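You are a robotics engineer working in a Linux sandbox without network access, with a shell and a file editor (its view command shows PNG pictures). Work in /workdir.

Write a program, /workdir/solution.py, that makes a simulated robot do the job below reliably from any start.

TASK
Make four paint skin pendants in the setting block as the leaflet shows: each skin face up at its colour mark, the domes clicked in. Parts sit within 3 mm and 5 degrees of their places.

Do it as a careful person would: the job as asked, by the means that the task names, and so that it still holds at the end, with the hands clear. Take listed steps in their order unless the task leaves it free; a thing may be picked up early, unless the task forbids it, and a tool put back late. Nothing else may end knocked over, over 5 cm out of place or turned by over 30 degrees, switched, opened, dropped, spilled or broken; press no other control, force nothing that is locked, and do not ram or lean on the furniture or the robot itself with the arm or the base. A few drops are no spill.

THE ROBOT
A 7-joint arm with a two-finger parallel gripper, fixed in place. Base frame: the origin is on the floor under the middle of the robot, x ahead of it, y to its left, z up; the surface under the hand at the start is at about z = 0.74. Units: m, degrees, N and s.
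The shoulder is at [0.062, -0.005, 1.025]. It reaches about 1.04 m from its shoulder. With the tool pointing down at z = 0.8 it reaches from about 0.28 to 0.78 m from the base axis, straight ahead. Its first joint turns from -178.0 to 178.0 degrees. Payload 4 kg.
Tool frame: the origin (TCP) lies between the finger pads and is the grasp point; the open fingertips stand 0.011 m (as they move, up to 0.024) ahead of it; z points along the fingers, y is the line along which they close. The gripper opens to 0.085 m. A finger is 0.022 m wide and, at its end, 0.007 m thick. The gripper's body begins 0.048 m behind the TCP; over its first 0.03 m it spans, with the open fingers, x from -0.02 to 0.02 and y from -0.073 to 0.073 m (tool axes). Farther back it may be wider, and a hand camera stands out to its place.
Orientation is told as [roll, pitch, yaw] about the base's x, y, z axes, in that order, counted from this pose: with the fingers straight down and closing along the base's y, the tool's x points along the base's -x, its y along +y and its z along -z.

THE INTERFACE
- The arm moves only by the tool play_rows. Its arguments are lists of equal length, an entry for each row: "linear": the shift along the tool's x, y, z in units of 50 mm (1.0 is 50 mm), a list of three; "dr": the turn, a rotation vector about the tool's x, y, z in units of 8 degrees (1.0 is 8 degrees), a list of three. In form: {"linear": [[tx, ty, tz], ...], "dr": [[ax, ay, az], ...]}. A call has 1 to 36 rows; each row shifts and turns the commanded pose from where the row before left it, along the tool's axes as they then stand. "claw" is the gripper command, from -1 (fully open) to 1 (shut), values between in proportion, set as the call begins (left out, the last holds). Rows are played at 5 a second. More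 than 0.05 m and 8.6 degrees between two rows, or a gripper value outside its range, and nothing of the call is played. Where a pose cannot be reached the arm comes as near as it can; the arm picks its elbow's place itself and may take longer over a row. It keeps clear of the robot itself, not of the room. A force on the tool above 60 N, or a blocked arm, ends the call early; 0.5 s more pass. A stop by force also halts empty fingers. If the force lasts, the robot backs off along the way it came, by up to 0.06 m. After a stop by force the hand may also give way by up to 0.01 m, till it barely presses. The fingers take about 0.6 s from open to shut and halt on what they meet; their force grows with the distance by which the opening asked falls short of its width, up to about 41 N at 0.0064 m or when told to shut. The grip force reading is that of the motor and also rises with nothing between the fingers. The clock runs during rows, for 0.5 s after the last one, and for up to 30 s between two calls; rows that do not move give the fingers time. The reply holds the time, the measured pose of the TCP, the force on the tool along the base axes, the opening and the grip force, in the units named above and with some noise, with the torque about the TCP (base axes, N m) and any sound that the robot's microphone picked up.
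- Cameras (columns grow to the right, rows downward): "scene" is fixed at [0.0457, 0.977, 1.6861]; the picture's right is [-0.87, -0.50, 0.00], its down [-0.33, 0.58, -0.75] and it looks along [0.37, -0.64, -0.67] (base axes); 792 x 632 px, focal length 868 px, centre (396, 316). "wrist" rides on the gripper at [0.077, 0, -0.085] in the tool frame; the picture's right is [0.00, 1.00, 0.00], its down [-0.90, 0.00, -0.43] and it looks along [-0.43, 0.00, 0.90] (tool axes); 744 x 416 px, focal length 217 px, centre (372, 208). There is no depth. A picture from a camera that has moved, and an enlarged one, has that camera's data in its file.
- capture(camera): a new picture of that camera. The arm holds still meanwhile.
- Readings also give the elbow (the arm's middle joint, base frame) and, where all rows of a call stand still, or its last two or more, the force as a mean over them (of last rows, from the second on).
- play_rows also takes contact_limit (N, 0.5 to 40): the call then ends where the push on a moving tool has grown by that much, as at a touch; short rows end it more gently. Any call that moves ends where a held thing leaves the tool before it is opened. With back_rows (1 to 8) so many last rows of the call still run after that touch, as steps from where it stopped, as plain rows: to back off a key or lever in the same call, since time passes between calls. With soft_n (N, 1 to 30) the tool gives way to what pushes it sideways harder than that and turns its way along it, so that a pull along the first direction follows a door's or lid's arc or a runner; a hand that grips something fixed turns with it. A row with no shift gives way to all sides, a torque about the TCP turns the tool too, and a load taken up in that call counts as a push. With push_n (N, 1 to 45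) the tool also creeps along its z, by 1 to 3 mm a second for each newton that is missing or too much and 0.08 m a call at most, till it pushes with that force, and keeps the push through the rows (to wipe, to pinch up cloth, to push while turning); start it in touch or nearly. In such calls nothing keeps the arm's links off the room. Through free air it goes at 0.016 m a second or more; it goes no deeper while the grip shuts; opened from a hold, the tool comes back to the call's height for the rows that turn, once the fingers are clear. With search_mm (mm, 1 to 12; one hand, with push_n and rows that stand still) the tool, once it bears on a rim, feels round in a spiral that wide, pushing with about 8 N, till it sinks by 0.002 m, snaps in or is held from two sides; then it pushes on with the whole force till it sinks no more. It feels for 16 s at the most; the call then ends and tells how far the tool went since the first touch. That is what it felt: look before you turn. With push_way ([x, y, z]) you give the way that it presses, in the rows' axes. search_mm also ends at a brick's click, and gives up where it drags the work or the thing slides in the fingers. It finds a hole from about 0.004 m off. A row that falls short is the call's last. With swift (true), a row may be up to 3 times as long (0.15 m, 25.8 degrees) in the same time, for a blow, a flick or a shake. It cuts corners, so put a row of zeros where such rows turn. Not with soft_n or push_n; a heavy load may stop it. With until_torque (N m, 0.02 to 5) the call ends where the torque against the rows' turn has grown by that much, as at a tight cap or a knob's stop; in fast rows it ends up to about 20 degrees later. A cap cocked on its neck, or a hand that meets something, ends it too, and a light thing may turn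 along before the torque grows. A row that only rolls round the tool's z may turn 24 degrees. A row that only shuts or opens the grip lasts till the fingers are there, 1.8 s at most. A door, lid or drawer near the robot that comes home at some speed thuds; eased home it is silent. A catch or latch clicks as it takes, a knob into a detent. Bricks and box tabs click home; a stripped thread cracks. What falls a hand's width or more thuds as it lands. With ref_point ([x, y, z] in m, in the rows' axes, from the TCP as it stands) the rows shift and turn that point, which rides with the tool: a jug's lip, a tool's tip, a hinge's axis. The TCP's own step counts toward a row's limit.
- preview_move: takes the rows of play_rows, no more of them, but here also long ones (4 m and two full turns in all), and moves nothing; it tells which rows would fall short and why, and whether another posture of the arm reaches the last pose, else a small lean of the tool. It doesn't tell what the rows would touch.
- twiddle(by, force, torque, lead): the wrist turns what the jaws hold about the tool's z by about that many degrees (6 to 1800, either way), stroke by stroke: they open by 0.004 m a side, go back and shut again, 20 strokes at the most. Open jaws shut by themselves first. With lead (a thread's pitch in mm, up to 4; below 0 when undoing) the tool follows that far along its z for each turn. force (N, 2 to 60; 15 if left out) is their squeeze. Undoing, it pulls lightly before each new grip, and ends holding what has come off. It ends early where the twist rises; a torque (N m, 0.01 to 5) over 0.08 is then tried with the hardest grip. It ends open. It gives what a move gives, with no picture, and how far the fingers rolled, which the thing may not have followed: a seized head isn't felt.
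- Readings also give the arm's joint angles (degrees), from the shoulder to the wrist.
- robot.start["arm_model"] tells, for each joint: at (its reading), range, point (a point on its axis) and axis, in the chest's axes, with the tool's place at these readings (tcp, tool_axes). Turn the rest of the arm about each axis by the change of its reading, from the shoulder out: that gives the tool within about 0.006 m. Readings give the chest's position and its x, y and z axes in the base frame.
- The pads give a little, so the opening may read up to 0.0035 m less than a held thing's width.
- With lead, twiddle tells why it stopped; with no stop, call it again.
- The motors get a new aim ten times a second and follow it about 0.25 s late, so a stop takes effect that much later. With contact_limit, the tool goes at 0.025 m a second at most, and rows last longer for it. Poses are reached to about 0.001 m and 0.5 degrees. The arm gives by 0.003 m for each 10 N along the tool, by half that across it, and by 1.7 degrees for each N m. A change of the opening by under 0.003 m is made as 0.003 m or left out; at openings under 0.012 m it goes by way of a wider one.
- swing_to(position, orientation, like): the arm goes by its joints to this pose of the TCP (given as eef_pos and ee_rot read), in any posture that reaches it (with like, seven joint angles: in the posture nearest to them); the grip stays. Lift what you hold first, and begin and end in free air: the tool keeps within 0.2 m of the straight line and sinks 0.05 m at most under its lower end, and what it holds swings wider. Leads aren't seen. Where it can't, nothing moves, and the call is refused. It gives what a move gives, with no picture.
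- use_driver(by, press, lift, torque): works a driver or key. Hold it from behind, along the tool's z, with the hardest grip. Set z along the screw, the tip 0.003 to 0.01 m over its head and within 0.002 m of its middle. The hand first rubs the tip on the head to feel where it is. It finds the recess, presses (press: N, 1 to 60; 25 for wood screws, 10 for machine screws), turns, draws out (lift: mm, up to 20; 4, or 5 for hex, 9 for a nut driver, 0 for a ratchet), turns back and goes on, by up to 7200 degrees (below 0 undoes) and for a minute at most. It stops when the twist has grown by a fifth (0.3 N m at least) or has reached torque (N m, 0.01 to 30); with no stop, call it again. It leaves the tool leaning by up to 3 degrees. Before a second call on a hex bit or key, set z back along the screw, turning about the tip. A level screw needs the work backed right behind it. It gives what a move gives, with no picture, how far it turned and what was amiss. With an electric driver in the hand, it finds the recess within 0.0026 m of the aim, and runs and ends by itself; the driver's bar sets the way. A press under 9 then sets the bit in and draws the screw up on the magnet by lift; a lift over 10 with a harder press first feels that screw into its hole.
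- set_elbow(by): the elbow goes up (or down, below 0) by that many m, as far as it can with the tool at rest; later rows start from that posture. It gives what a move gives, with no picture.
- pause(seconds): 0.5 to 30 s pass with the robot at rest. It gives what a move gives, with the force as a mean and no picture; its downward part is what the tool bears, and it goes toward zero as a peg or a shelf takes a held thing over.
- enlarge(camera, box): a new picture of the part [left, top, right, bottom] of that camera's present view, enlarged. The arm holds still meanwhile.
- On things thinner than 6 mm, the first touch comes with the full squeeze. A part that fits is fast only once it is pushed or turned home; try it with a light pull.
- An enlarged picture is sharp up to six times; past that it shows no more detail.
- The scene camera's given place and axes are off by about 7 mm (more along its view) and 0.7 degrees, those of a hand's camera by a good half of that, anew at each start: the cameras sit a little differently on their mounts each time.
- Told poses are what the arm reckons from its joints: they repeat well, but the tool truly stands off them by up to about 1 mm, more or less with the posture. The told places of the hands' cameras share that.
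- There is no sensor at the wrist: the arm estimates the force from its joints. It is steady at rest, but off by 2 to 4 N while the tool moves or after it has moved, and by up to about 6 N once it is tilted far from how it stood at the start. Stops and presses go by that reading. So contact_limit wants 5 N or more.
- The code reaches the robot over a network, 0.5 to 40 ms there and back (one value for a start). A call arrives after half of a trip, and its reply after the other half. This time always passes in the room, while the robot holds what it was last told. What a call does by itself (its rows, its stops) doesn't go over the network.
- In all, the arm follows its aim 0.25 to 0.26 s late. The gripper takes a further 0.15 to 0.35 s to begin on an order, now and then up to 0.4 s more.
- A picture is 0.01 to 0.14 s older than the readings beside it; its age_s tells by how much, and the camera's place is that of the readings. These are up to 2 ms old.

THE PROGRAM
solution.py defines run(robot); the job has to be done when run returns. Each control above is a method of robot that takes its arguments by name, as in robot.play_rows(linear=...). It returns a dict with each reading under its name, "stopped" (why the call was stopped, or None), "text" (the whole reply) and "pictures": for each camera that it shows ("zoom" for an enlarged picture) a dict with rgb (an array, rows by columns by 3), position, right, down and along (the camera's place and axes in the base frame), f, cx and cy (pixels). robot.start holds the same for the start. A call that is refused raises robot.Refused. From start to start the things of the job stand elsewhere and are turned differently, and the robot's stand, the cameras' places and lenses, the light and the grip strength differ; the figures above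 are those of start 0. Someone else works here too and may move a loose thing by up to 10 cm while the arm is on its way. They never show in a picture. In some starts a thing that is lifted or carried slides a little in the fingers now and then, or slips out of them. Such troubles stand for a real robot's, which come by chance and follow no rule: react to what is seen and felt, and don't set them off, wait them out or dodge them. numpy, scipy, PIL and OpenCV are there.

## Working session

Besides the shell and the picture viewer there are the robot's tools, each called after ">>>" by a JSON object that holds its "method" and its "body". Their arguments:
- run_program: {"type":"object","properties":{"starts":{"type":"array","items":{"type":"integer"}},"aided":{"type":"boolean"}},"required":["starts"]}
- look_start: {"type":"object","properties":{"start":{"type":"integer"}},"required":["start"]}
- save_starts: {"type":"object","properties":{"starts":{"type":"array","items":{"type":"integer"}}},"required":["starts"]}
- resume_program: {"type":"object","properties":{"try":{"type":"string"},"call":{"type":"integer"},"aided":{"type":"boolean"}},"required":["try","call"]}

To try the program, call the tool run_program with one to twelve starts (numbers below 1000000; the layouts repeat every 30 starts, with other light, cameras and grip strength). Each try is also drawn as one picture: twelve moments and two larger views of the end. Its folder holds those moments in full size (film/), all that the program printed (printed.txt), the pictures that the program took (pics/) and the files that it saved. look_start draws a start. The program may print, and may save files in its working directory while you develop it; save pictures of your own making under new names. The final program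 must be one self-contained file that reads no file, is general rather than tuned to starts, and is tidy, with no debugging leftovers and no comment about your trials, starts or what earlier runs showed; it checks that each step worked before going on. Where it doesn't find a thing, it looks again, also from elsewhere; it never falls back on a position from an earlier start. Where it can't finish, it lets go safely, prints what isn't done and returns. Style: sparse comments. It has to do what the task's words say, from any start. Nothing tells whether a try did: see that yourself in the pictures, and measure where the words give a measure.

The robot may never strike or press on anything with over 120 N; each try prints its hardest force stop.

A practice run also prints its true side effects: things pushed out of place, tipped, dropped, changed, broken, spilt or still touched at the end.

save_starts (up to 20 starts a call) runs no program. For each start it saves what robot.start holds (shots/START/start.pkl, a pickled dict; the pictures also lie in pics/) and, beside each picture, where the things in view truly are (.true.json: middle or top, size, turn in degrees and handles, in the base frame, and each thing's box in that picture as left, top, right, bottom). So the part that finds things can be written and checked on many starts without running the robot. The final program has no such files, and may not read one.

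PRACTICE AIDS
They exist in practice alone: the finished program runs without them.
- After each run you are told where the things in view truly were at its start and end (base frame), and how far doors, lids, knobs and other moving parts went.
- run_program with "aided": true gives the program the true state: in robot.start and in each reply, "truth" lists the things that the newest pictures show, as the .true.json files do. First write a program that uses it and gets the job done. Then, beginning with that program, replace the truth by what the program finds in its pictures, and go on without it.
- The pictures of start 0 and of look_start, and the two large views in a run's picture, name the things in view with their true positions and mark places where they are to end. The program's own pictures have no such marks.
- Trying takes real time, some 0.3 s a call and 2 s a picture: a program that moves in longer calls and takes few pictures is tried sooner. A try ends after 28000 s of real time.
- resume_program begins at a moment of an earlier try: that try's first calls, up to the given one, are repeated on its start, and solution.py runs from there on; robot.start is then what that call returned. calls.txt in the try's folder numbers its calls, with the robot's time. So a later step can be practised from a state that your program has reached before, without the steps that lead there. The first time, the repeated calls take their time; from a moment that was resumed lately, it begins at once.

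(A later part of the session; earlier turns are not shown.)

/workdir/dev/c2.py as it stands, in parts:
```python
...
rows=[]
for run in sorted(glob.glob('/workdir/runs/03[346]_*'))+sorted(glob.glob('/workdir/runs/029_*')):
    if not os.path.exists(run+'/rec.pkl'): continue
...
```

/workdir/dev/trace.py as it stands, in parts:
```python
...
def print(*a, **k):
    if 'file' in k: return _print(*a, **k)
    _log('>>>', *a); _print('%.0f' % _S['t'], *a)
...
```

>>> {"method": "run_program", "body": {"starts": [305,306,307,308,309,310,311,312,313,314,315,316]}}

```text
start 305: the program ran to its end; ended at 800 s after 686 calls; force stops 0; side effects: none; picture: runs/038_start305/film.png
truly, at the start (base frame, m): setting block middle [0.508, 0.217, 0.753], turned 14.0 degrees; pendant tray middle [0.504, 0.348, 0.752], turned -18.0 degrees; pink paint skin disc middle [0.579, 0.023, 0.76], turned -84.0 degrees; pendant tray middle [0.592, 0.465, 0.754], turned 45.0 degrees; blue paint skin disc middle [0.52, -0.045, 0.76], turned -84.0 degrees; pendant tray middle [0.501, 0.542, 0.754], turned -56.0 degrees; orange paint skin disc middle [0.585, -0.039, 0.76], turned -84.0 degrees; pendant tray middle [0.61, 0.378, 0.754], turned -123.0 degrees; green paint skin disc middle [0.514, 0.016, 0.76], turned -84.0 degrees; clear dome middle [0.545, -0.121, 0.755], turned 92.0 degrees; clear dome middle [0.499, -0.181, 0.755], turned -88.0 degrees; clear dome middle [0.632, -0.028, 0.753], turned 8.0 degrees; clear dome middle [0.613, -0.174, 0.755], turned -149.0 degrees; paint skin board middle [0.558, -0.07, 0.749], turned -84.0 degrees
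truly, at the end (base frame, m): setting block middle [0.508, 0.217, 0.753], turned 14.0 degrees; pendant tray middle [0.421, 0.209, 0.769], turned 15.0 degrees; pendant tray middle [0.534, 0.236, 0.769], turned 15.0 degrees; pendant tray middle [0.59, 0.251, 0.769], turned 14.0 degrees; pendant tray middle [0.478, 0.223, 0.769], turned 15.0 degrees; clear dome middle [0.479, 0.219, 0.776], turned -150.0 degrees; clear dome middle [0.591, 0.247, 0.776], turned 38.0 degrees; clear dome middle [0.422, 0.205, 0.776], turned 5.0 degrees; clear dome middle [0.535, 0.232, 0.776], turned -67.0 degrees; paint skin board middle [0.558, -0.07, 0.749], turned -84.0 degrees; pendant tray board middle [0.557, 0.447, 0.744], turned -90.0 degrees; pendant leaflet middle [0.785, 0.253, 0.873], turned -95.0 degrees

start 306: the program ran to its end; ended at 841 s after 706 calls; force stops 0; side effects: none; picture: runs/038_start306/film.png
truly, at the start (base frame, m): setting block middle [0.563, 0.216, 0.753], turned -36.0 degrees; pendant tray middle [0.472, 0.538, 0.75], turned 134.0 degrees; pink paint skin disc middle [0.587, 0.007, 0.76], turned -90.0 degrees; pendant tray middle [0.487, 0.471, 0.754], turned 85.0 degrees; blue paint skin disc middle [0.522, -0.055, 0.76], turned -90.0 degrees; pendant tray middle [0.62, 0.397, 0.754], turned -38.0 degrees; orange paint skin disc middle [0.587, -0.055, 0.76], turned -90.0 degrees; pendant tray middle [0.557, 0.503, 0.754], turned -67.0 degrees; green paint skin disc middle [0.522, 0.007, 0.76], turned -90.0 degrees; clear dome middle [0.478, -0.115, 0.753], turned -170.0 degrees; clear dome middle [0.501, -0.197, 0.755], turned 148.0 degrees; clear dome middle [0.637, -0.063, 0.752], turned 35.0 degrees; clear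 dome middle [0.57, -0.207, 0.755], turned -27.0 degrees; pendant tray board middle [0.557, 0.447, 0.744], turned -90.0 degrees
truly, at the end (base frame, m): setting block middle [0.563, 0.217, 0.753], turned -36.0 degrees; pendant tray middle [0.642, 0.176, 0.769], turned -36.0 degrees; pendant tray middle [0.548, 0.245, 0.769], turned -35.0 degrees; pendant tray middle [0.5, 0.279, 0.769], turned -36.0 degrees; pendant tray middle [0.595, 0.209, 0.769], turned -35.0 degrees; clear dome middle [0.498, 0.275, 0.776], turned -46.0 degrees; clear dome middle [0.592, 0.206, 0.776], turned -136.0 degrees; clear dome middle [0.545, 0.241, 0.776], turned 156.0 degrees; clear dome middle [0.639, 0.173, 0.776], turned 50.0 degrees; pendant tray board middle [0.557, 0.447, 0.744], turned -90.0 degrees; paint skin board middle [0.557, -0.083, 0.749], turned -90.0 degrees; pendant leaflet middle [0.833, 0.185, 0.873], turned -92.0 degrees

start 307: the program ran to its end; ended at 814 s after 713 calls; force stops 0; side effects: none; picture: runs/038_start307/film.png
truly, at the start (base frame, m): setting block middle [0.578, 0.09, 0.753], turned -104.0 degrees; pendant tray middle [0.482, 0.275, 0.753], turned -64.0 degrees; pink paint skin disc middle [0.587, -0.093, 0.76], turned -90.0 degrees; pendant tray middle [0.62, 0.263, 0.754], turned 76.0 degrees; blue paint skin disc middle [0.522, -0.155, 0.76], turned -90.0 degrees; pendant tray middle [0.598, 0.359, 0.754], turned -111.0 degrees; orange paint skin disc middle [0.587, -0.155, 0.76], turned -90.0 degrees; pendant tray middle [0.634, 0.425, 0.752], turned -138.0 degrees; green paint skin disc middle [0.522, -0.093, 0.76], turned -90.0 degrees; clear dome middle [0.54, -0.245, 0.755], turned -169.0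 degrees; clear dome middle [0.478, -0.278, 0.753], turned -84.0 degrees; clear dome middle [0.587, -0.218, 0.755], turned -90.0 degrees; clear dome middle [0.587, -0.279, 0.755], turned -90.0 degrees; paint skin board middle [0.557, -0.183, 0.749], turned -90.0 degrees
truly, at the end (base frame, m): setting block middle [0.578, 0.09, 0.753], turned -104.0 degrees; pendant tray middle [0.612, 0.172, 0.769], turned -104.0 degrees; pendant tray middle [0.598, 0.115, 0.769], turned -104.0 degrees; pendant tray middle [0.584, 0.059, 0.769], turned -104.0 degrees; pendant tray middle [0.57, 0.002, 0.769], turned -104.0 degrees; clear dome middle [0.594, 0.116, 0.776], turned -153.0 degrees; clear dome middle [0.566, 0.003, 0.776], turned -104.0 degrees; clear dome middle [0.608, 0.173, 0.776], turned -82.0 degrees; clear dome middle [0.58, 0.06, 0.776], turned -74.0 degrees; pendant leaflet middle [0.812, 0.091, 0.873], turned -89.0 degrees; paint skin board middle [0.557, -0.183, 0.749], turned -90.0 degrees; pendant tray board middle [0.557, 0.347, 0.744], turned -90.0 degrees
Pendant 4, dome: a dome slipped from the fingers.

start 308: the program ran to its end; ended at 810 s after 722 calls; force stops 0; side effects: none; picture: runs/038_start308/film.png
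truly, at the start (base frame, m): setting block middle [0.593, 0.198, 0.753], turned -64.0 degrees; pendant tray middle [0.529, 0.372, 0.752], turned -111.0 degrees; pink paint skin disc middle [0.614, 0.005, 0.76], turned -84.0 degrees; pendant tray middle [0.564, 0.499, 0.754], turned 77.0 degrees; blue paint skin disc middle [0.557, -0.064, 0.76], turned -84.0 degrees; pendant tray middle [0.608, 0.387, 0.754], turned -43.0 degrees; orange paint skin disc middle [0.621, -0.057, 0.76], turned -84.0 degrees; pendant tray middle [0.692, 0.489, 0.75], turned -69.0 degrees; green paint skin disc middle [0.55, -0.002, 0.76], turned -84.0 degrees; clear dome middle [0.563, -0.126, 0.755], turned -84.0 degrees; clear dome middle [0.629, -0.216, 0.753], turned -170.0 degrees; clear dome middle [0.665, -0.126, 0.755], turned -149.0 degrees; clear dome middle [0.682, -0.178, 0.753], turned 86.0 degrees; pendant tray board middle [0.607, 0.447, 0.744], turned -90.0 degrees
truly, at the end (base frame, m): setting block middle [0.594, 0.198, 0.753], turned -64.0 degrees; pendant tray middle [0.568, 0.282, 0.769], turned -64.0 degrees; pendant tray middle [0.618, 0.178, 0.769], turned -64.0 degrees; pendant tray middle [0.593, 0.23, 0.769], turned -64.0 degrees; pendant tray middle [0.644, 0.125, 0.769], turned -64.0 degrees; clear dome middle [0.564, 0.28, 0.776], turned -43.0 degrees; clear dome middle [0.64, 0.124, 0.776], turned -42.0 degrees; clear dome middle [0.589, 0.228, 0.776], turned -124.0 degrees; clear dome middle [0.615, 0.176, 0.776], turned 147.0 degrees; paint skin board middle [0.594, -0.088, 0.749], turned -84.0 degrees; pendant tray board middle [0.607, 0.447, 0.744], turned -90.0 degrees; pendant leaflet middle [0.883, 0.196, 0.873], turned -104.0 degrees

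start 309: the program ran to its end; ended at 909 s after 767 calls; force stops 0; side effects: none; picture: runs/038_start309/film.png
truly, at the start (base frame, m): setting block middle [0.511, 0.219, 0.753], turned 25.0 degrees; pendant tray middle [0.528, 0.431, 0.754], turned -90.0 degrees; pink paint skin disc middle [0.595, 0.063, 0.76], turned -89.0 degrees; pendant tray middle [0.478, 0.604, 0.75], turned 45.0 degrees; blue paint skin disc middle [0.531, -0.001, 0.76], turned -89.0 degrees; pendant tray middle [0.586, 0.51, 0.754], turned 108.0 degrees; orange paint skin disc middle [0.596, 0.001, 0.76], turned -89.0 degrees; pendant tray middle [0.572, 0.601, 0.753], turned 132.0 degrees; green paint skin disc middle [0.53, 0.061, 0.76], turned -89.0 degrees; clear dome middle [0.507, -0.073, 0.755], turned 65.0 degrees; clear dome middle [0.515, -0.137, 0.755], turned 22.0 degrees; clear dome middle [0.581, -0.064, 0.755], turned 120.0 degrees; clear dome middle [0.616, -0.126, 0.755], turned -108.0 degrees; pendant tray board middle [0.552, 0.502, 0.744], turned -89.0 degrees
truly, at the end (base frame, m): setting block middle [0.547, 0.272, 0.753], turned 24.0 degrees; pendant tray middle [0.464, 0.248, 0.769], turned 25.0 degrees; pendant tray middle [0.57, 0.296, 0.769], turned 25.0 degrees; pendant tray middle [0.517, 0.272, 0.769], turned 25.0 degrees; pendant tray middle [0.623, 0.319, 0.769], turned 24.0 degrees; clear dome middle [0.465, 0.245, 0.776], turned -173.0 degrees; clear dome middle [0.624, 0.315, 0.776], turned 152.0 degrees; clear dome middle [0.518, 0.268, 0.776], turned -119.0 degrees; clear dome middle [0.571, 0.292, 0.776], turned 21.0 degrees; pendant leaflet middle [0.797, 0.246, 0.873], turned -81.0 degrees; paint skin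 board middle [0.567, -0.028, 0.749], turned -89.0 degrees; pendant tray board middle [0.553, 0.502, 0.744], turned -89.0 degrees
Pendant 1, tray: the block was not where it had been.

start 310: the program ran to its end; ended at 834 s after 720 calls; force stops 0; side effects: none; picture: runs/038_start310/film.png
truly, at the start (base frame, m): setting block middle [0.608, 0.147, 0.753], turned 173.0 degrees; pendant tray middle [0.56, 0.322, 0.754], turned -62.0 degrees; pink paint skin disc middle [0.633, -0.035, 0.76], turned -87.0 degrees; pendant tray middle [0.606, 0.477, 0.754], turned 167.0 degrees; blue paint skin disc middle [0.572, -0.1, 0.76], turned -87.0 degrees; pendant tray middle [0.674, 0.494, 0.754], turned 39.0 degrees; orange paint skin disc middle [0.636, -0.097, 0.76], turned -87.0 degrees; pendant tray middle [0.566, 0.38, 0.754], turned 89.0 degrees; green paint skin disc middle [0.569, -0.038, 0.76], turned -87.0 degrees; clear dome middle [0.532, -0.18, 0.753], turned 177.0 degrees; clear dome middle [0.536, -0.249, 0.753], turned -80.0 degrees; clear dome middle [0.661, -0.156, 0.755], turned 30.0 degrees; clear dome middle [0.656, -0.224, 0.755], turned -71.0 degrees; paint skin board middle [0.608, -0.126, 0.749], turned -87.0 degrees
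truly, at the end (base frame, m): setting block middle [0.608, 0.147, 0.753], turned 173.0 degrees; pendant tray middle [0.694, 0.123, 0.769], turned 172.0 degrees; pendant tray middle [0.579, 0.138, 0.769], turned 172.0 degrees; pendant tray middle [0.521, 0.146, 0.769], turned 173.0 degrees; pendant tray middle [0.636, 0.131, 0.769], turned 172.0 degrees; green paint skin disc middle [0.52, 0.15, 0.768], turned -4.0 degrees; clear dome middle [0.637, 0.135, 0.776], turned -91.0 degrees; clear dome middle [0.521, 0.15, 0.776], turned 11.0 degrees; clear dome middle [0.694, 0.128, 0.776], turned 129.0 degrees; clear dome middle [0.579, 0.142, 0.776], turned 34.0 degrees; paint skin board middle [0.608, -0.126, 0.749], turned -87.0 degrees; pendant tray board middle [0.625, 0.403, 0.744], turned -94.0 degrees; pendant leaflet middle [0.871, 0.131, 0.873], turned -90.0 degrees
Pendant 2, tray: a tray slipped from the fingers.
Pendant 3, tray: a tray is no longer where it was.

start 311: the program ran to its end; ended at 763 s after 664 calls; force stops 0; side effects: none; picture: runs/038_start311/film.png
truly, at the start (base frame, m): setting block middle [0.414, -0.428, 0.753], turned -39.0 degrees; pendant tray middle [0.505, -0.246, 0.753], turned 173.0 degrees; pink paint skin disc middle [0.314, -0.587, 0.76], turned -135.0 degrees; pendant tray middle [0.695, -0.222, 0.754], turned -176.0 degrees; blue paint skin disc middle [0.224, -0.585, 0.76], turned -135.0 degrees; pendant tray middle [0.583, -0.381, 0.751], turned 38.0 degrees; orange paint skin disc middle [0.27, -0.631, 0.76], turned -135.0 degrees; pendant tray middle [0.642, -0.164, 0.754], turned 1.0 degrees; green paint skin disc middle [0.268, -0.541, 0.76], turned -135.0 degrees; clear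 dome middle [0.179, -0.629, 0.755], turned -135.0 degrees; clear dome middle [0.148, -0.665, 0.755], turned 26.0 degrees; clear dome middle [0.225, -0.675, 0.755], turned -135.0 degrees; clear dome middle [0.16, -0.728, 0.755], turned 155.0 degrees; pendant tray board middle [0.604, -0.255, 0.744], turned -135.0 degrees; pendant leaflet middle [0.596, -0.678, 0.873], turned -135.0 degrees
truly, at the end (base frame, m): setting block middle [0.414, -0.428, 0.753], turned -39.0 degrees; pendant tray middle [0.401, -0.399, 0.769], turned -39.0 degrees; pendant tray middle [0.49, -0.474, 0.769], turned -39.0 degrees; pendant tray middle [0.356, -0.363, 0.769], turned -39.0 degrees; pendant tray middle [0.445, -0.437, 0.769], turned -39.0 degrees; clear dome middle [0.353, -0.366, 0.776], turned 178.0 degrees; clear dome middle [0.443, -0.441, 0.776], turned -21.0 degrees; clear dome middle [0.398, -0.403, 0.776], turned 173.0 degrees; clear dome middle [0.487, -0.477, 0.776], turned 61.0 degrees; pendant tray board middle [0.604, -0.255, 0.744], turned -135.0 degrees; paint skin board middle [0.229, -0.629, 0.749], turned -135.0 degrees; pendant leaflet middle [0.596, -0.678, 0.873], turned -135.0 degrees

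start 312: the program ran to its end; ended at 913 s after 773 calls; force stops 0; side effects: none; picture: runs/038_start312/film.png
truly, at the start (base frame, m): setting block middle [0.618, 0.153, 0.753], turned -128.0 degrees; pendant tray middle [0.604, 0.396, 0.754], turned 30.0 degrees; pink paint skin disc middle [0.688, -0.039, 0.76], turned -93.0 degrees; pendant tray middle [0.586, 0.47, 0.754], turned 91.0 degrees; blue paint skin disc middle [0.62, -0.097, 0.76], turned -93.0 degrees; pendant tray middle [0.72, 0.333, 0.754], turned 150.0 degrees; orange paint skin disc middle [0.685, -0.101, 0.76], turned -93.0 degrees; pendant tray middle [0.707, 0.47, 0.754], turned 179.0 degrees; green paint skin disc middle [0.624, -0.036, 0.76], turned -93.0 degrees; clear dome middle [0.575, -0.127, 0.753], turned 167.0 degrees; clear dome middle [0.614, -0.221, 0.755], turned -93.0 degrees; clear dome middle [0.733, -0.113, 0.753], turned -84.0 degrees; clear dome middle [0.721, -0.234, 0.755], turned 57.0 degrees; pendant tray board middle [0.659, 0.398, 0.744], turned -89.0 degrees
truly, at the end (base frame, m): setting block middle [0.588, 0.153, 0.753], turned -127.0 degrees; pendant tray middle [0.616, 0.17, 0.769], turned -127.0 degrees; pendant tray middle [0.581, 0.123, 0.769], turned -127.0 degrees; pendant tray middle [0.651, 0.216, 0.769], turned -127.0 degrees; pendant tray middle [0.546, 0.076, 0.769], turned -127.0 degrees; clear dome middle [0.647, 0.218, 0.776], turned 147.0 degrees; clear dome middle [0.578, 0.126, 0.776], turned -108.0 degrees; clear dome middle [0.612, 0.172, 0.776], turned -110.0 degrees; clear dome middle [0.543, 0.078, 0.776], turned -174.0 degrees; paint skin board middle [0.654, -0.127, 0.749], turned -93.0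 degrees; pendant tray board middle [0.659, 0.398, 0.744], turned -89.0 degrees; pendant leaflet middle [0.923, 0.184, 0.873], turned -103.0 degrees
Pendant 1, tray: the block was not where it had been.
Pendant 4, tray: a tray is no longer where it was.

start 313: the program ran to its end; ended at 852 s after 722 calls; force stops 0; side effects: none; picture: runs/038_start313/film.png
truly, at the start (base frame, m): setting block middle [0.514, 0.227, 0.753], turned -176.0 degrees; pendant tray middle [0.482, 0.411, 0.751], turned 55.0 degrees; pink paint skin disc middle [0.587, 0.007, 0.76], turned -90.0 degrees; pendant tray middle [0.597, 0.532, 0.754], turned -172.0 degrees; blue paint skin disc middle [0.522, -0.055, 0.76], turned -90.0 degrees; pendant tray middle [0.622, 0.455, 0.754], turned -151.0 degrees; orange paint skin disc middle [0.587, -0.055, 0.76], turned -90.0 degrees; pendant tray middle [0.501, 0.489, 0.754], turned -162.0 degrees; green paint skin disc middle [0.522, 0.007, 0.76], turned -90.0 degrees; clear dome middle [0.515, -0.134, 0.755], turned 43.0 degrees; clear dome middle [0.508, -0.2, 0.755], turned -64.0 degrees; clear dome middle [0.587, -0.118, 0.755], turned -90.0 degrees; clear dome middle [0.591, -0.212, 0.754], turned 68.0 degrees; pendant leaflet middle [0.777, 0.184, 0.873], turned -90.0 degrees; paint skin board middle [0.557, -0.083, 0.749], turned -90.0 degrees; pendant tray board middle [0.564, 0.439, 0.744], turned -88.0 degrees
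truly, at the end (base frame, m): setting block middle [0.514, 0.227, 0.753], turned -176.0 degrees; pendant tray middle [0.603, 0.222, 0.769], turned -176.0 degrees; pendant tray middle [0.429, 0.208, 0.769], turned -176.0 degrees; pendant tray middle [0.545, 0.217, 0.769], turned -176.0 degrees; pendant tray middle [0.487, 0.213, 0.769], turned -176.0 degrees; clear dome middle [0.545, 0.221, 0.776], turned 151.0 degrees; clear dome middle [0.487, 0.218, 0.776], turned 53.0 degrees; clear dome middle [0.603, 0.227, 0.776], turned 19.0 degrees; clear dome middle [0.429, 0.212, 0.776], turned -171.0 degrees; pendant tray board middle [0.564, 0.439, 0.744], turned -88.0 degrees; pendant leaflet middle [0.777, 0.184, 0.873], turned -90.0 degrees; paint skin board middle [0.557, -0.083, 0.749], turned -90.0 degrees

start 314: the program ran to its end; ended at 876 s after 742 calls; force stops 0; side effects: none; picture: runs/038_start314/film.png
truly, at the start (base frame, m): setting block middle [0.657, 0.194, 0.753], turned 66.0 degrees; pendant tray middle [0.535, 0.397, 0.754], turned 154.0 degrees; pink paint skin disc middle [0.637, 0.007, 0.76], turned -90.0 degrees; pendant tray middle [0.632, 0.549, 0.753], turned 163.0 degrees; blue paint skin disc middle [0.572, -0.055, 0.76], turned -90.0 degrees; pendant tray middle [0.656, 0.414, 0.754], turned -174.0 degrees; orange paint skin disc middle [0.637, -0.055, 0.76], turned -90.0 degrees; pendant tray middle [0.682, 0.476, 0.752], turned 177.0 degrees; green paint skin disc middle [0.572, 0.007, 0.76], turned -90.0 degrees; clear dome middle [0.572, -0.118, 0.755], turned -90.0 degrees; clear dome middle [0.558, -0.176, 0.755], turned 180.0 degrees; clear dome middle [0.686, -0.154, 0.753], turned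 -11.0 degrees; clear dome middle [0.637, -0.179, 0.755], turned -90.0 degrees; paint skin board middle [0.607, -0.083, 0.749], turned -90.0 degrees
truly, at the end (base frame, m): setting block middle [0.657, 0.194, 0.753], turned 66.0 degrees; pendant tray middle [0.611, 0.12, 0.769], turned 66.0 degrees; pendant tray middle [0.682, 0.279, 0.769], turned 66.0 degrees; pendant tray middle [0.635, 0.174, 0.769], turned 66.0 degrees; pendant tray middle [0.659, 0.226, 0.769], turned 66.0 degrees; clear dome middle [0.615, 0.118, 0.776], turned -100.0 degrees; clear dome middle [0.686, 0.277, 0.776], turned 178.0 degrees; clear dome middle [0.639, 0.172, 0.776], turned -52.0 degrees; clear dome middle [0.663, 0.225, 0.776], turned -100.0 degrees; paint skin board middle [0.607, -0.083, 0.749], turned -90.0 degrees; pendant leaflet middle [0.901, 0.166, 0.873], turned -84.0 degrees; pendant tray board middle [0.603, 0.453, 0.744], turned -94.0 degrees

start 315: the program ran to its end; ended at 810 s after 712 calls; force stops 0; side effects: none; picture: runs/038_start315/film.png
truly, at the start (base frame, m): setting block middle [0.51, 0.2, 0.753], turned -80.0 degrees; pendant tray middle [0.551, 0.412, 0.754], turned -124.0 degrees; pink paint skin disc middle [0.585, 0.017, 0.76], turned -91.0 degrees; pendant tray middle [0.535, 0.492, 0.754], turned -173.0 degrees; blue paint skin disc middle [0.519, -0.044, 0.76], turned -91.0 degrees; pendant tray middle [0.638, 0.411, 0.75], turned -164.0 degrees; orange paint skin disc middle [0.584, -0.045, 0.76], turned -91.0 degrees; pendant tray middle [0.61, 0.508, 0.754], turned -115.0 degrees; green paint skin disc middle [0.52, 0.018, 0.76], turned -91.0 degrees; clear dome middle [0.498, -0.114, 0.755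], turned -84.0 degrees; clear dome middle [0.485, -0.167, 0.755], turned -15.0 degrees; clear dome middle [0.609, -0.107, 0.755], turned 72.0 degrees; clear dome middle [0.608, -0.204, 0.753], turned -116.0 degrees; paint skin board middle [0.554, -0.072, 0.749], turned -91.0 degrees
truly, at the end (base frame, m): setting block middle [0.51, 0.2, 0.753], turned -80.0 degrees; pendant tray middle [0.508, 0.288, 0.769], turned -80.0 degrees; pendant tray middle [0.529, 0.174, 0.769], turned -80.0 degrees; pendant tray middle [0.519, 0.231, 0.769], turned -80.0 degrees; pendant tray middle [0.538, 0.118, 0.769], turned -80.0 degrees; clear dome middle [0.504, 0.288, 0.776], turned -59.0 degrees; clear dome middle [0.524, 0.173, 0.776], turned 19.0 degrees; clear dome middle [0.514, 0.23, 0.776], turned 89.0 degrees; clear dome middle [0.534, 0.117, 0.776], turned 0.0 degrees; paint skin board middle [0.554, -0.072, 0.749], turned -91.0 degrees; pendant tray board middle [0.552, 0.461, 0.744], turned -86.0 degrees; pendant leaflet middle [0.838, 0.203, 0.873], turned -79.0 degrees

start 316: the program ran to its end; ended at 846 s after 712 calls; force stops 0; side effects: none; picture: runs/038_start316/film.png
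truly, at the start (base frame, m): setting block middle [0.562, 0.254, 0.753], turned -44.0 degrees; pendant tray middle [0.688, 0.506, 0.751], turned 50.0 degrees; pink paint skin disc middle [0.621, 0.051, 0.76], turned -86.0 degrees; pendant tray middle [0.583, 0.428, 0.754], turned 133.0 degrees; blue paint skin disc middle [0.56, -0.015, 0.76], turned -86.0 degrees; pendant tray middle [0.658, 0.431, 0.754], turned -87.0 degrees; orange paint skin disc middle [0.625, -0.011, 0.76], turned -86.0 degrees; pendant tray middle [0.656, 0.58, 0.754], turned -62.0 degrees; green paint skin disc middle [0.556, 0.047, 0.76], turned -86.0 degrees; clear dome middle [0.533, -0.09, 0.755], turned 62.0 degrees; clear dome middle [0.569, -0.139, 0.755], turned -86.0 degrees; clear dome middle [0.579, -0.057, 0.755], turned -177.0 degrees; clear dome middle [0.671, -0.166, 0.753], turned 152.0 degrees
truly, at the end (base frame, m): setting block middle [0.563, 0.254, 0.753], turned -44.0 degrees; pendant tray middle [0.593, 0.243, 0.769], turned -43.0 degrees; pendant tray middle [0.509, 0.324, 0.769], turned -43.0 degrees; pendant tray middle [0.551, 0.284, 0.769], turned -43.0 degrees; pendant tray middle [0.635, 0.204, 0.769], turned -43.0 degrees; clear dome middle [0.548, 0.281, 0.776], turned 116.0 degrees; clear dome middle [0.59, 0.24, 0.776], turned -25.0 degrees; clear dome middle [0.506, 0.321, 0.776], turned -123.0 degrees; clear dome middle [0.632, 0.201, 0.776], turned -105.0 degrees; paint skin board middle [0.597, -0.041, 0.749], turned -86.0 degrees; pendant tray board middle [0.607, 0.497, 0.744], turned -90.0 degrees; pendant leaflet middle [0.863, 0.193, 0.873], turned -82.0 degrees
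```

```bash
cd /workdir/dev; cat > ends.py <<'E'
import glob,sys,cv2,numpy as np,os
rows=[]
for run in sorted(glob.glob('/workdir/runs/'+sys.argv[1]+'_*')):
    fs=sorted(glob.glob(run+'/pics/*_zoom.png'),key=lambda f:int(os.path.basename(f).split('_')[0]))[-16:]
    ims=[cv2.resize(cv2.imread(f)[:,110:634],None,fx=.36,fy=.36,interpolation=cv2.INTER_AREA) for f in fs[::4]]
    r=np.hstack(ims); cv2.putText(r,run[-3:],(2,14),0,.5,(0,255,255),2); rows.append(r)
while len(rows)%2: rows.append(rows[0]*0)
cv2.imwrite('m1.png',np.vstack([np.hstack([rows[i],np.full((rows[0].shape[0],12,3),255,np.uint8),rows[i+1]]) for i in range(0,len(rows),2)]))
E
python ends.py 038; python - <<'E'
import cv2,glob,numpy as np
rows=[]
for s in (309,312):
    fs=sorted(glob.glob(f'/workdir/runs/038_start{s}/film/*.png'))[2:7]
    ims=[]
    for f in fs:
        im=cv2.imread(f); im=cv2.resize(im,(316,252),interpolation=cv2.INTER_AREA); cv2.putText(im,f'{s} '+f.split('_')[-1][:-4],(2,14),0,.5,(0,255,255),2); ims.append(im)
    rows.append(np.hstack(ims))
cv2.imwrite('/workdir/dev/m2.png',np.vstack(rows))
E
head -3 ../runs/038_start309/calls.txt | cut -c1-200
```

```text
1 6.5 s swing_to
2 7.2 s play_rows
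3 8.5 s play_rows
```

View /workdir/dev/m1.png

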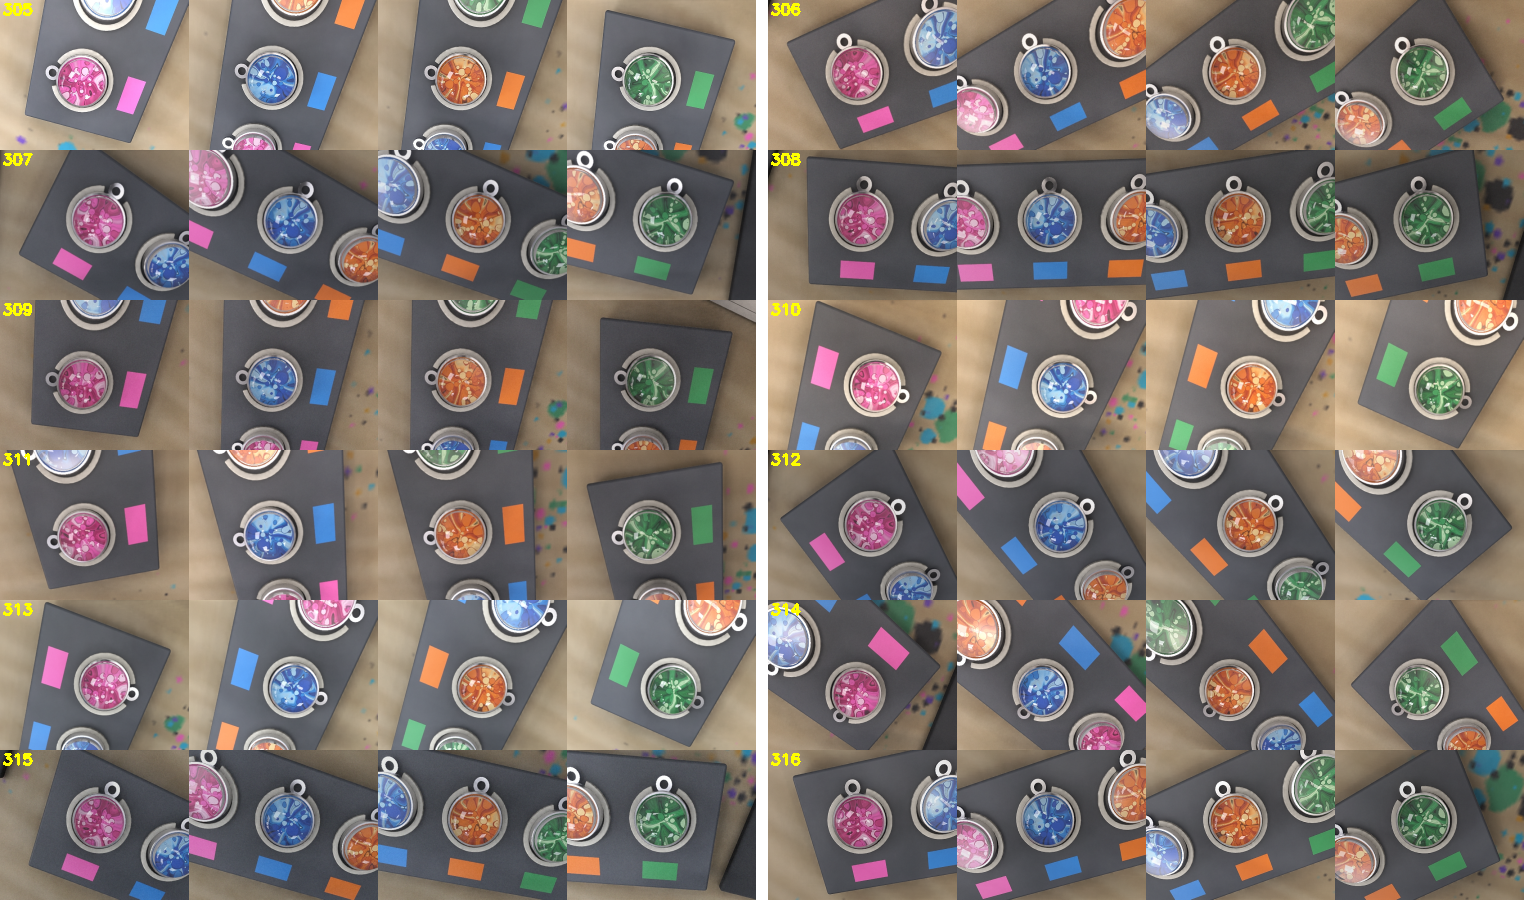

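View /workdir/dev/m2.png

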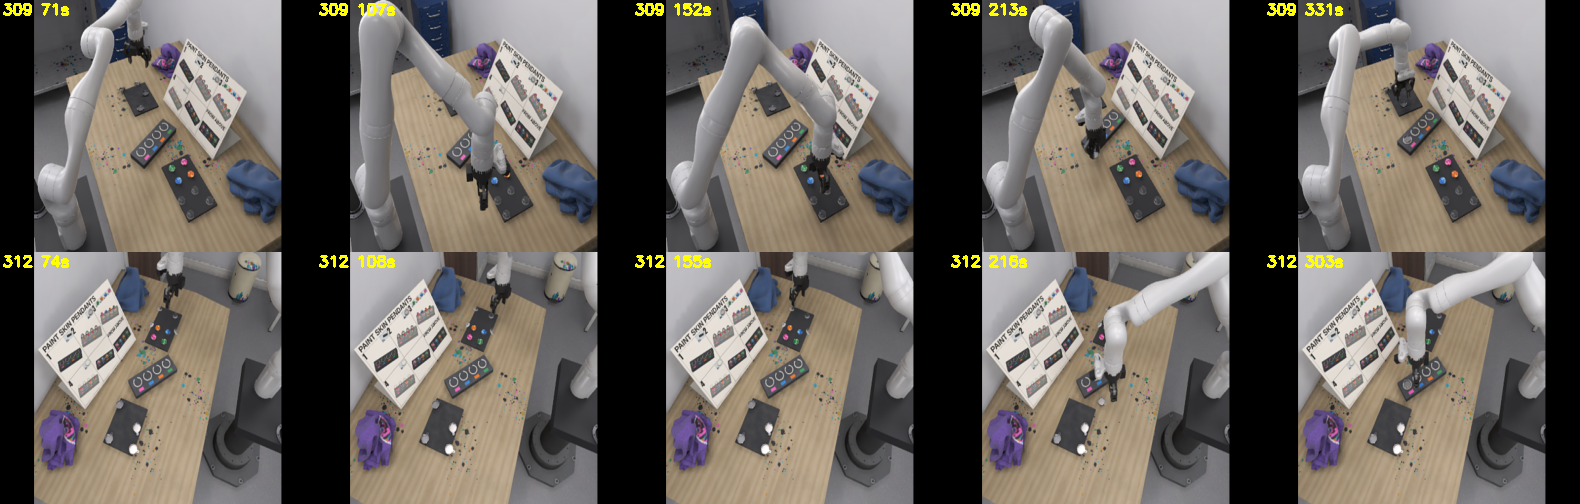

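```bash
cd /workdir/dev; cat > meas.py <<'E'
import numpy as np,sys
def measure(D):
    for s,(b,yaw,domes,ty) in D.items():
        a=np.radians(yaw); R=np.array([[np.cos(a),-np.sin(a)],[np.sin(a),np.cos(a)]])
        nests=np.array(b)+np.array([((i-1.5)*57.6,7) for i in range(4)])@R.T
        d=np.linalg.norm(np.reshape(domes,(4,2))[:,None]-nests,axis=2)
        print(s,'nests',sorted(d.argmin(1).tolist()),'worst mm %.1f'%d.min(1).max(),'worst deg',max(abs((t-yaw+180)%360-180) for t in ty))
if __name__=='__main__': measure({
305:((508,217),14,[479,219,591,247,422,205,535,232],[15,15,14,15]),
306:((563,217),-36,[498,275,592,206,545,241,639,173],[-36,-35,-36,-35]),
307:((578,90),-104,[594,116,566,3,608,173,580,60],[-104]*4),
308:((594,198),-64,[564,280,640,124,589,228,615,176],[-64]*4),
309:((547,272),24,[465,245,624,315,518,268,571,292],[25,25,25,24]),
310:((608,147),173,[637,135,521,150,694,128,579,142],[172,172,173,172]),
311:((414,-428),-39,[353,-366,443,-441,398,-403,487,-477],[-39]*4),
312:((588,153),-127,[647,218,578,126,612,172,543,78],[-127]*4),
313:((514,227),-176,[545,221,487,218,603,227,429,212],[-176]*4),
314:((657,194),66,[615,118,686,277,639,172,663,225],[66]*4),
315:((510,200),-80,[504,288,524,173,514,230,534,117],[-80]*4),
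316:((563,254),-44,[548,281,590,240,506,321,632,201],[-43]*4)})
E
python meas.py; md5sum ../solution.py
```

```text
305 nests [0, 1, 2, 3] worst mm 2.5 worst deg 1
306 nests [0, 1, 2, 3] worst mm 2.3 worst deg 1
307 nests [0, 1, 2, 3] worst mm 2.6 worst deg 0
308 nests [0, 1, 2, 3] worst mm 2.2 worst deg 0
309 nests [0, 1, 2, 3] worst mm 2.0 worst deg 1
310 nests [0, 1, 2, 3] worst mm 2.0 worst deg 1
311 nests [0, 1, 2, 3] worst mm 2.8 worst deg 0
312 nests [0, 1, 2, 3] worst mm 2.3 worst deg 0
313 nests [0, 1, 2, 3] worst mm 2.5 worst deg 0
314 nests [0, 1, 2, 3] worst mm 2.0 worst deg 0
315 nests [0, 1, 2, 3] worst mm 2.7 worst deg 0
316 nests [0, 1, 2, 3] worst mm 2.8 worst deg 1
dc7e83e036e06bc3aaedb8a742ddb7d2  ../solution.py
```

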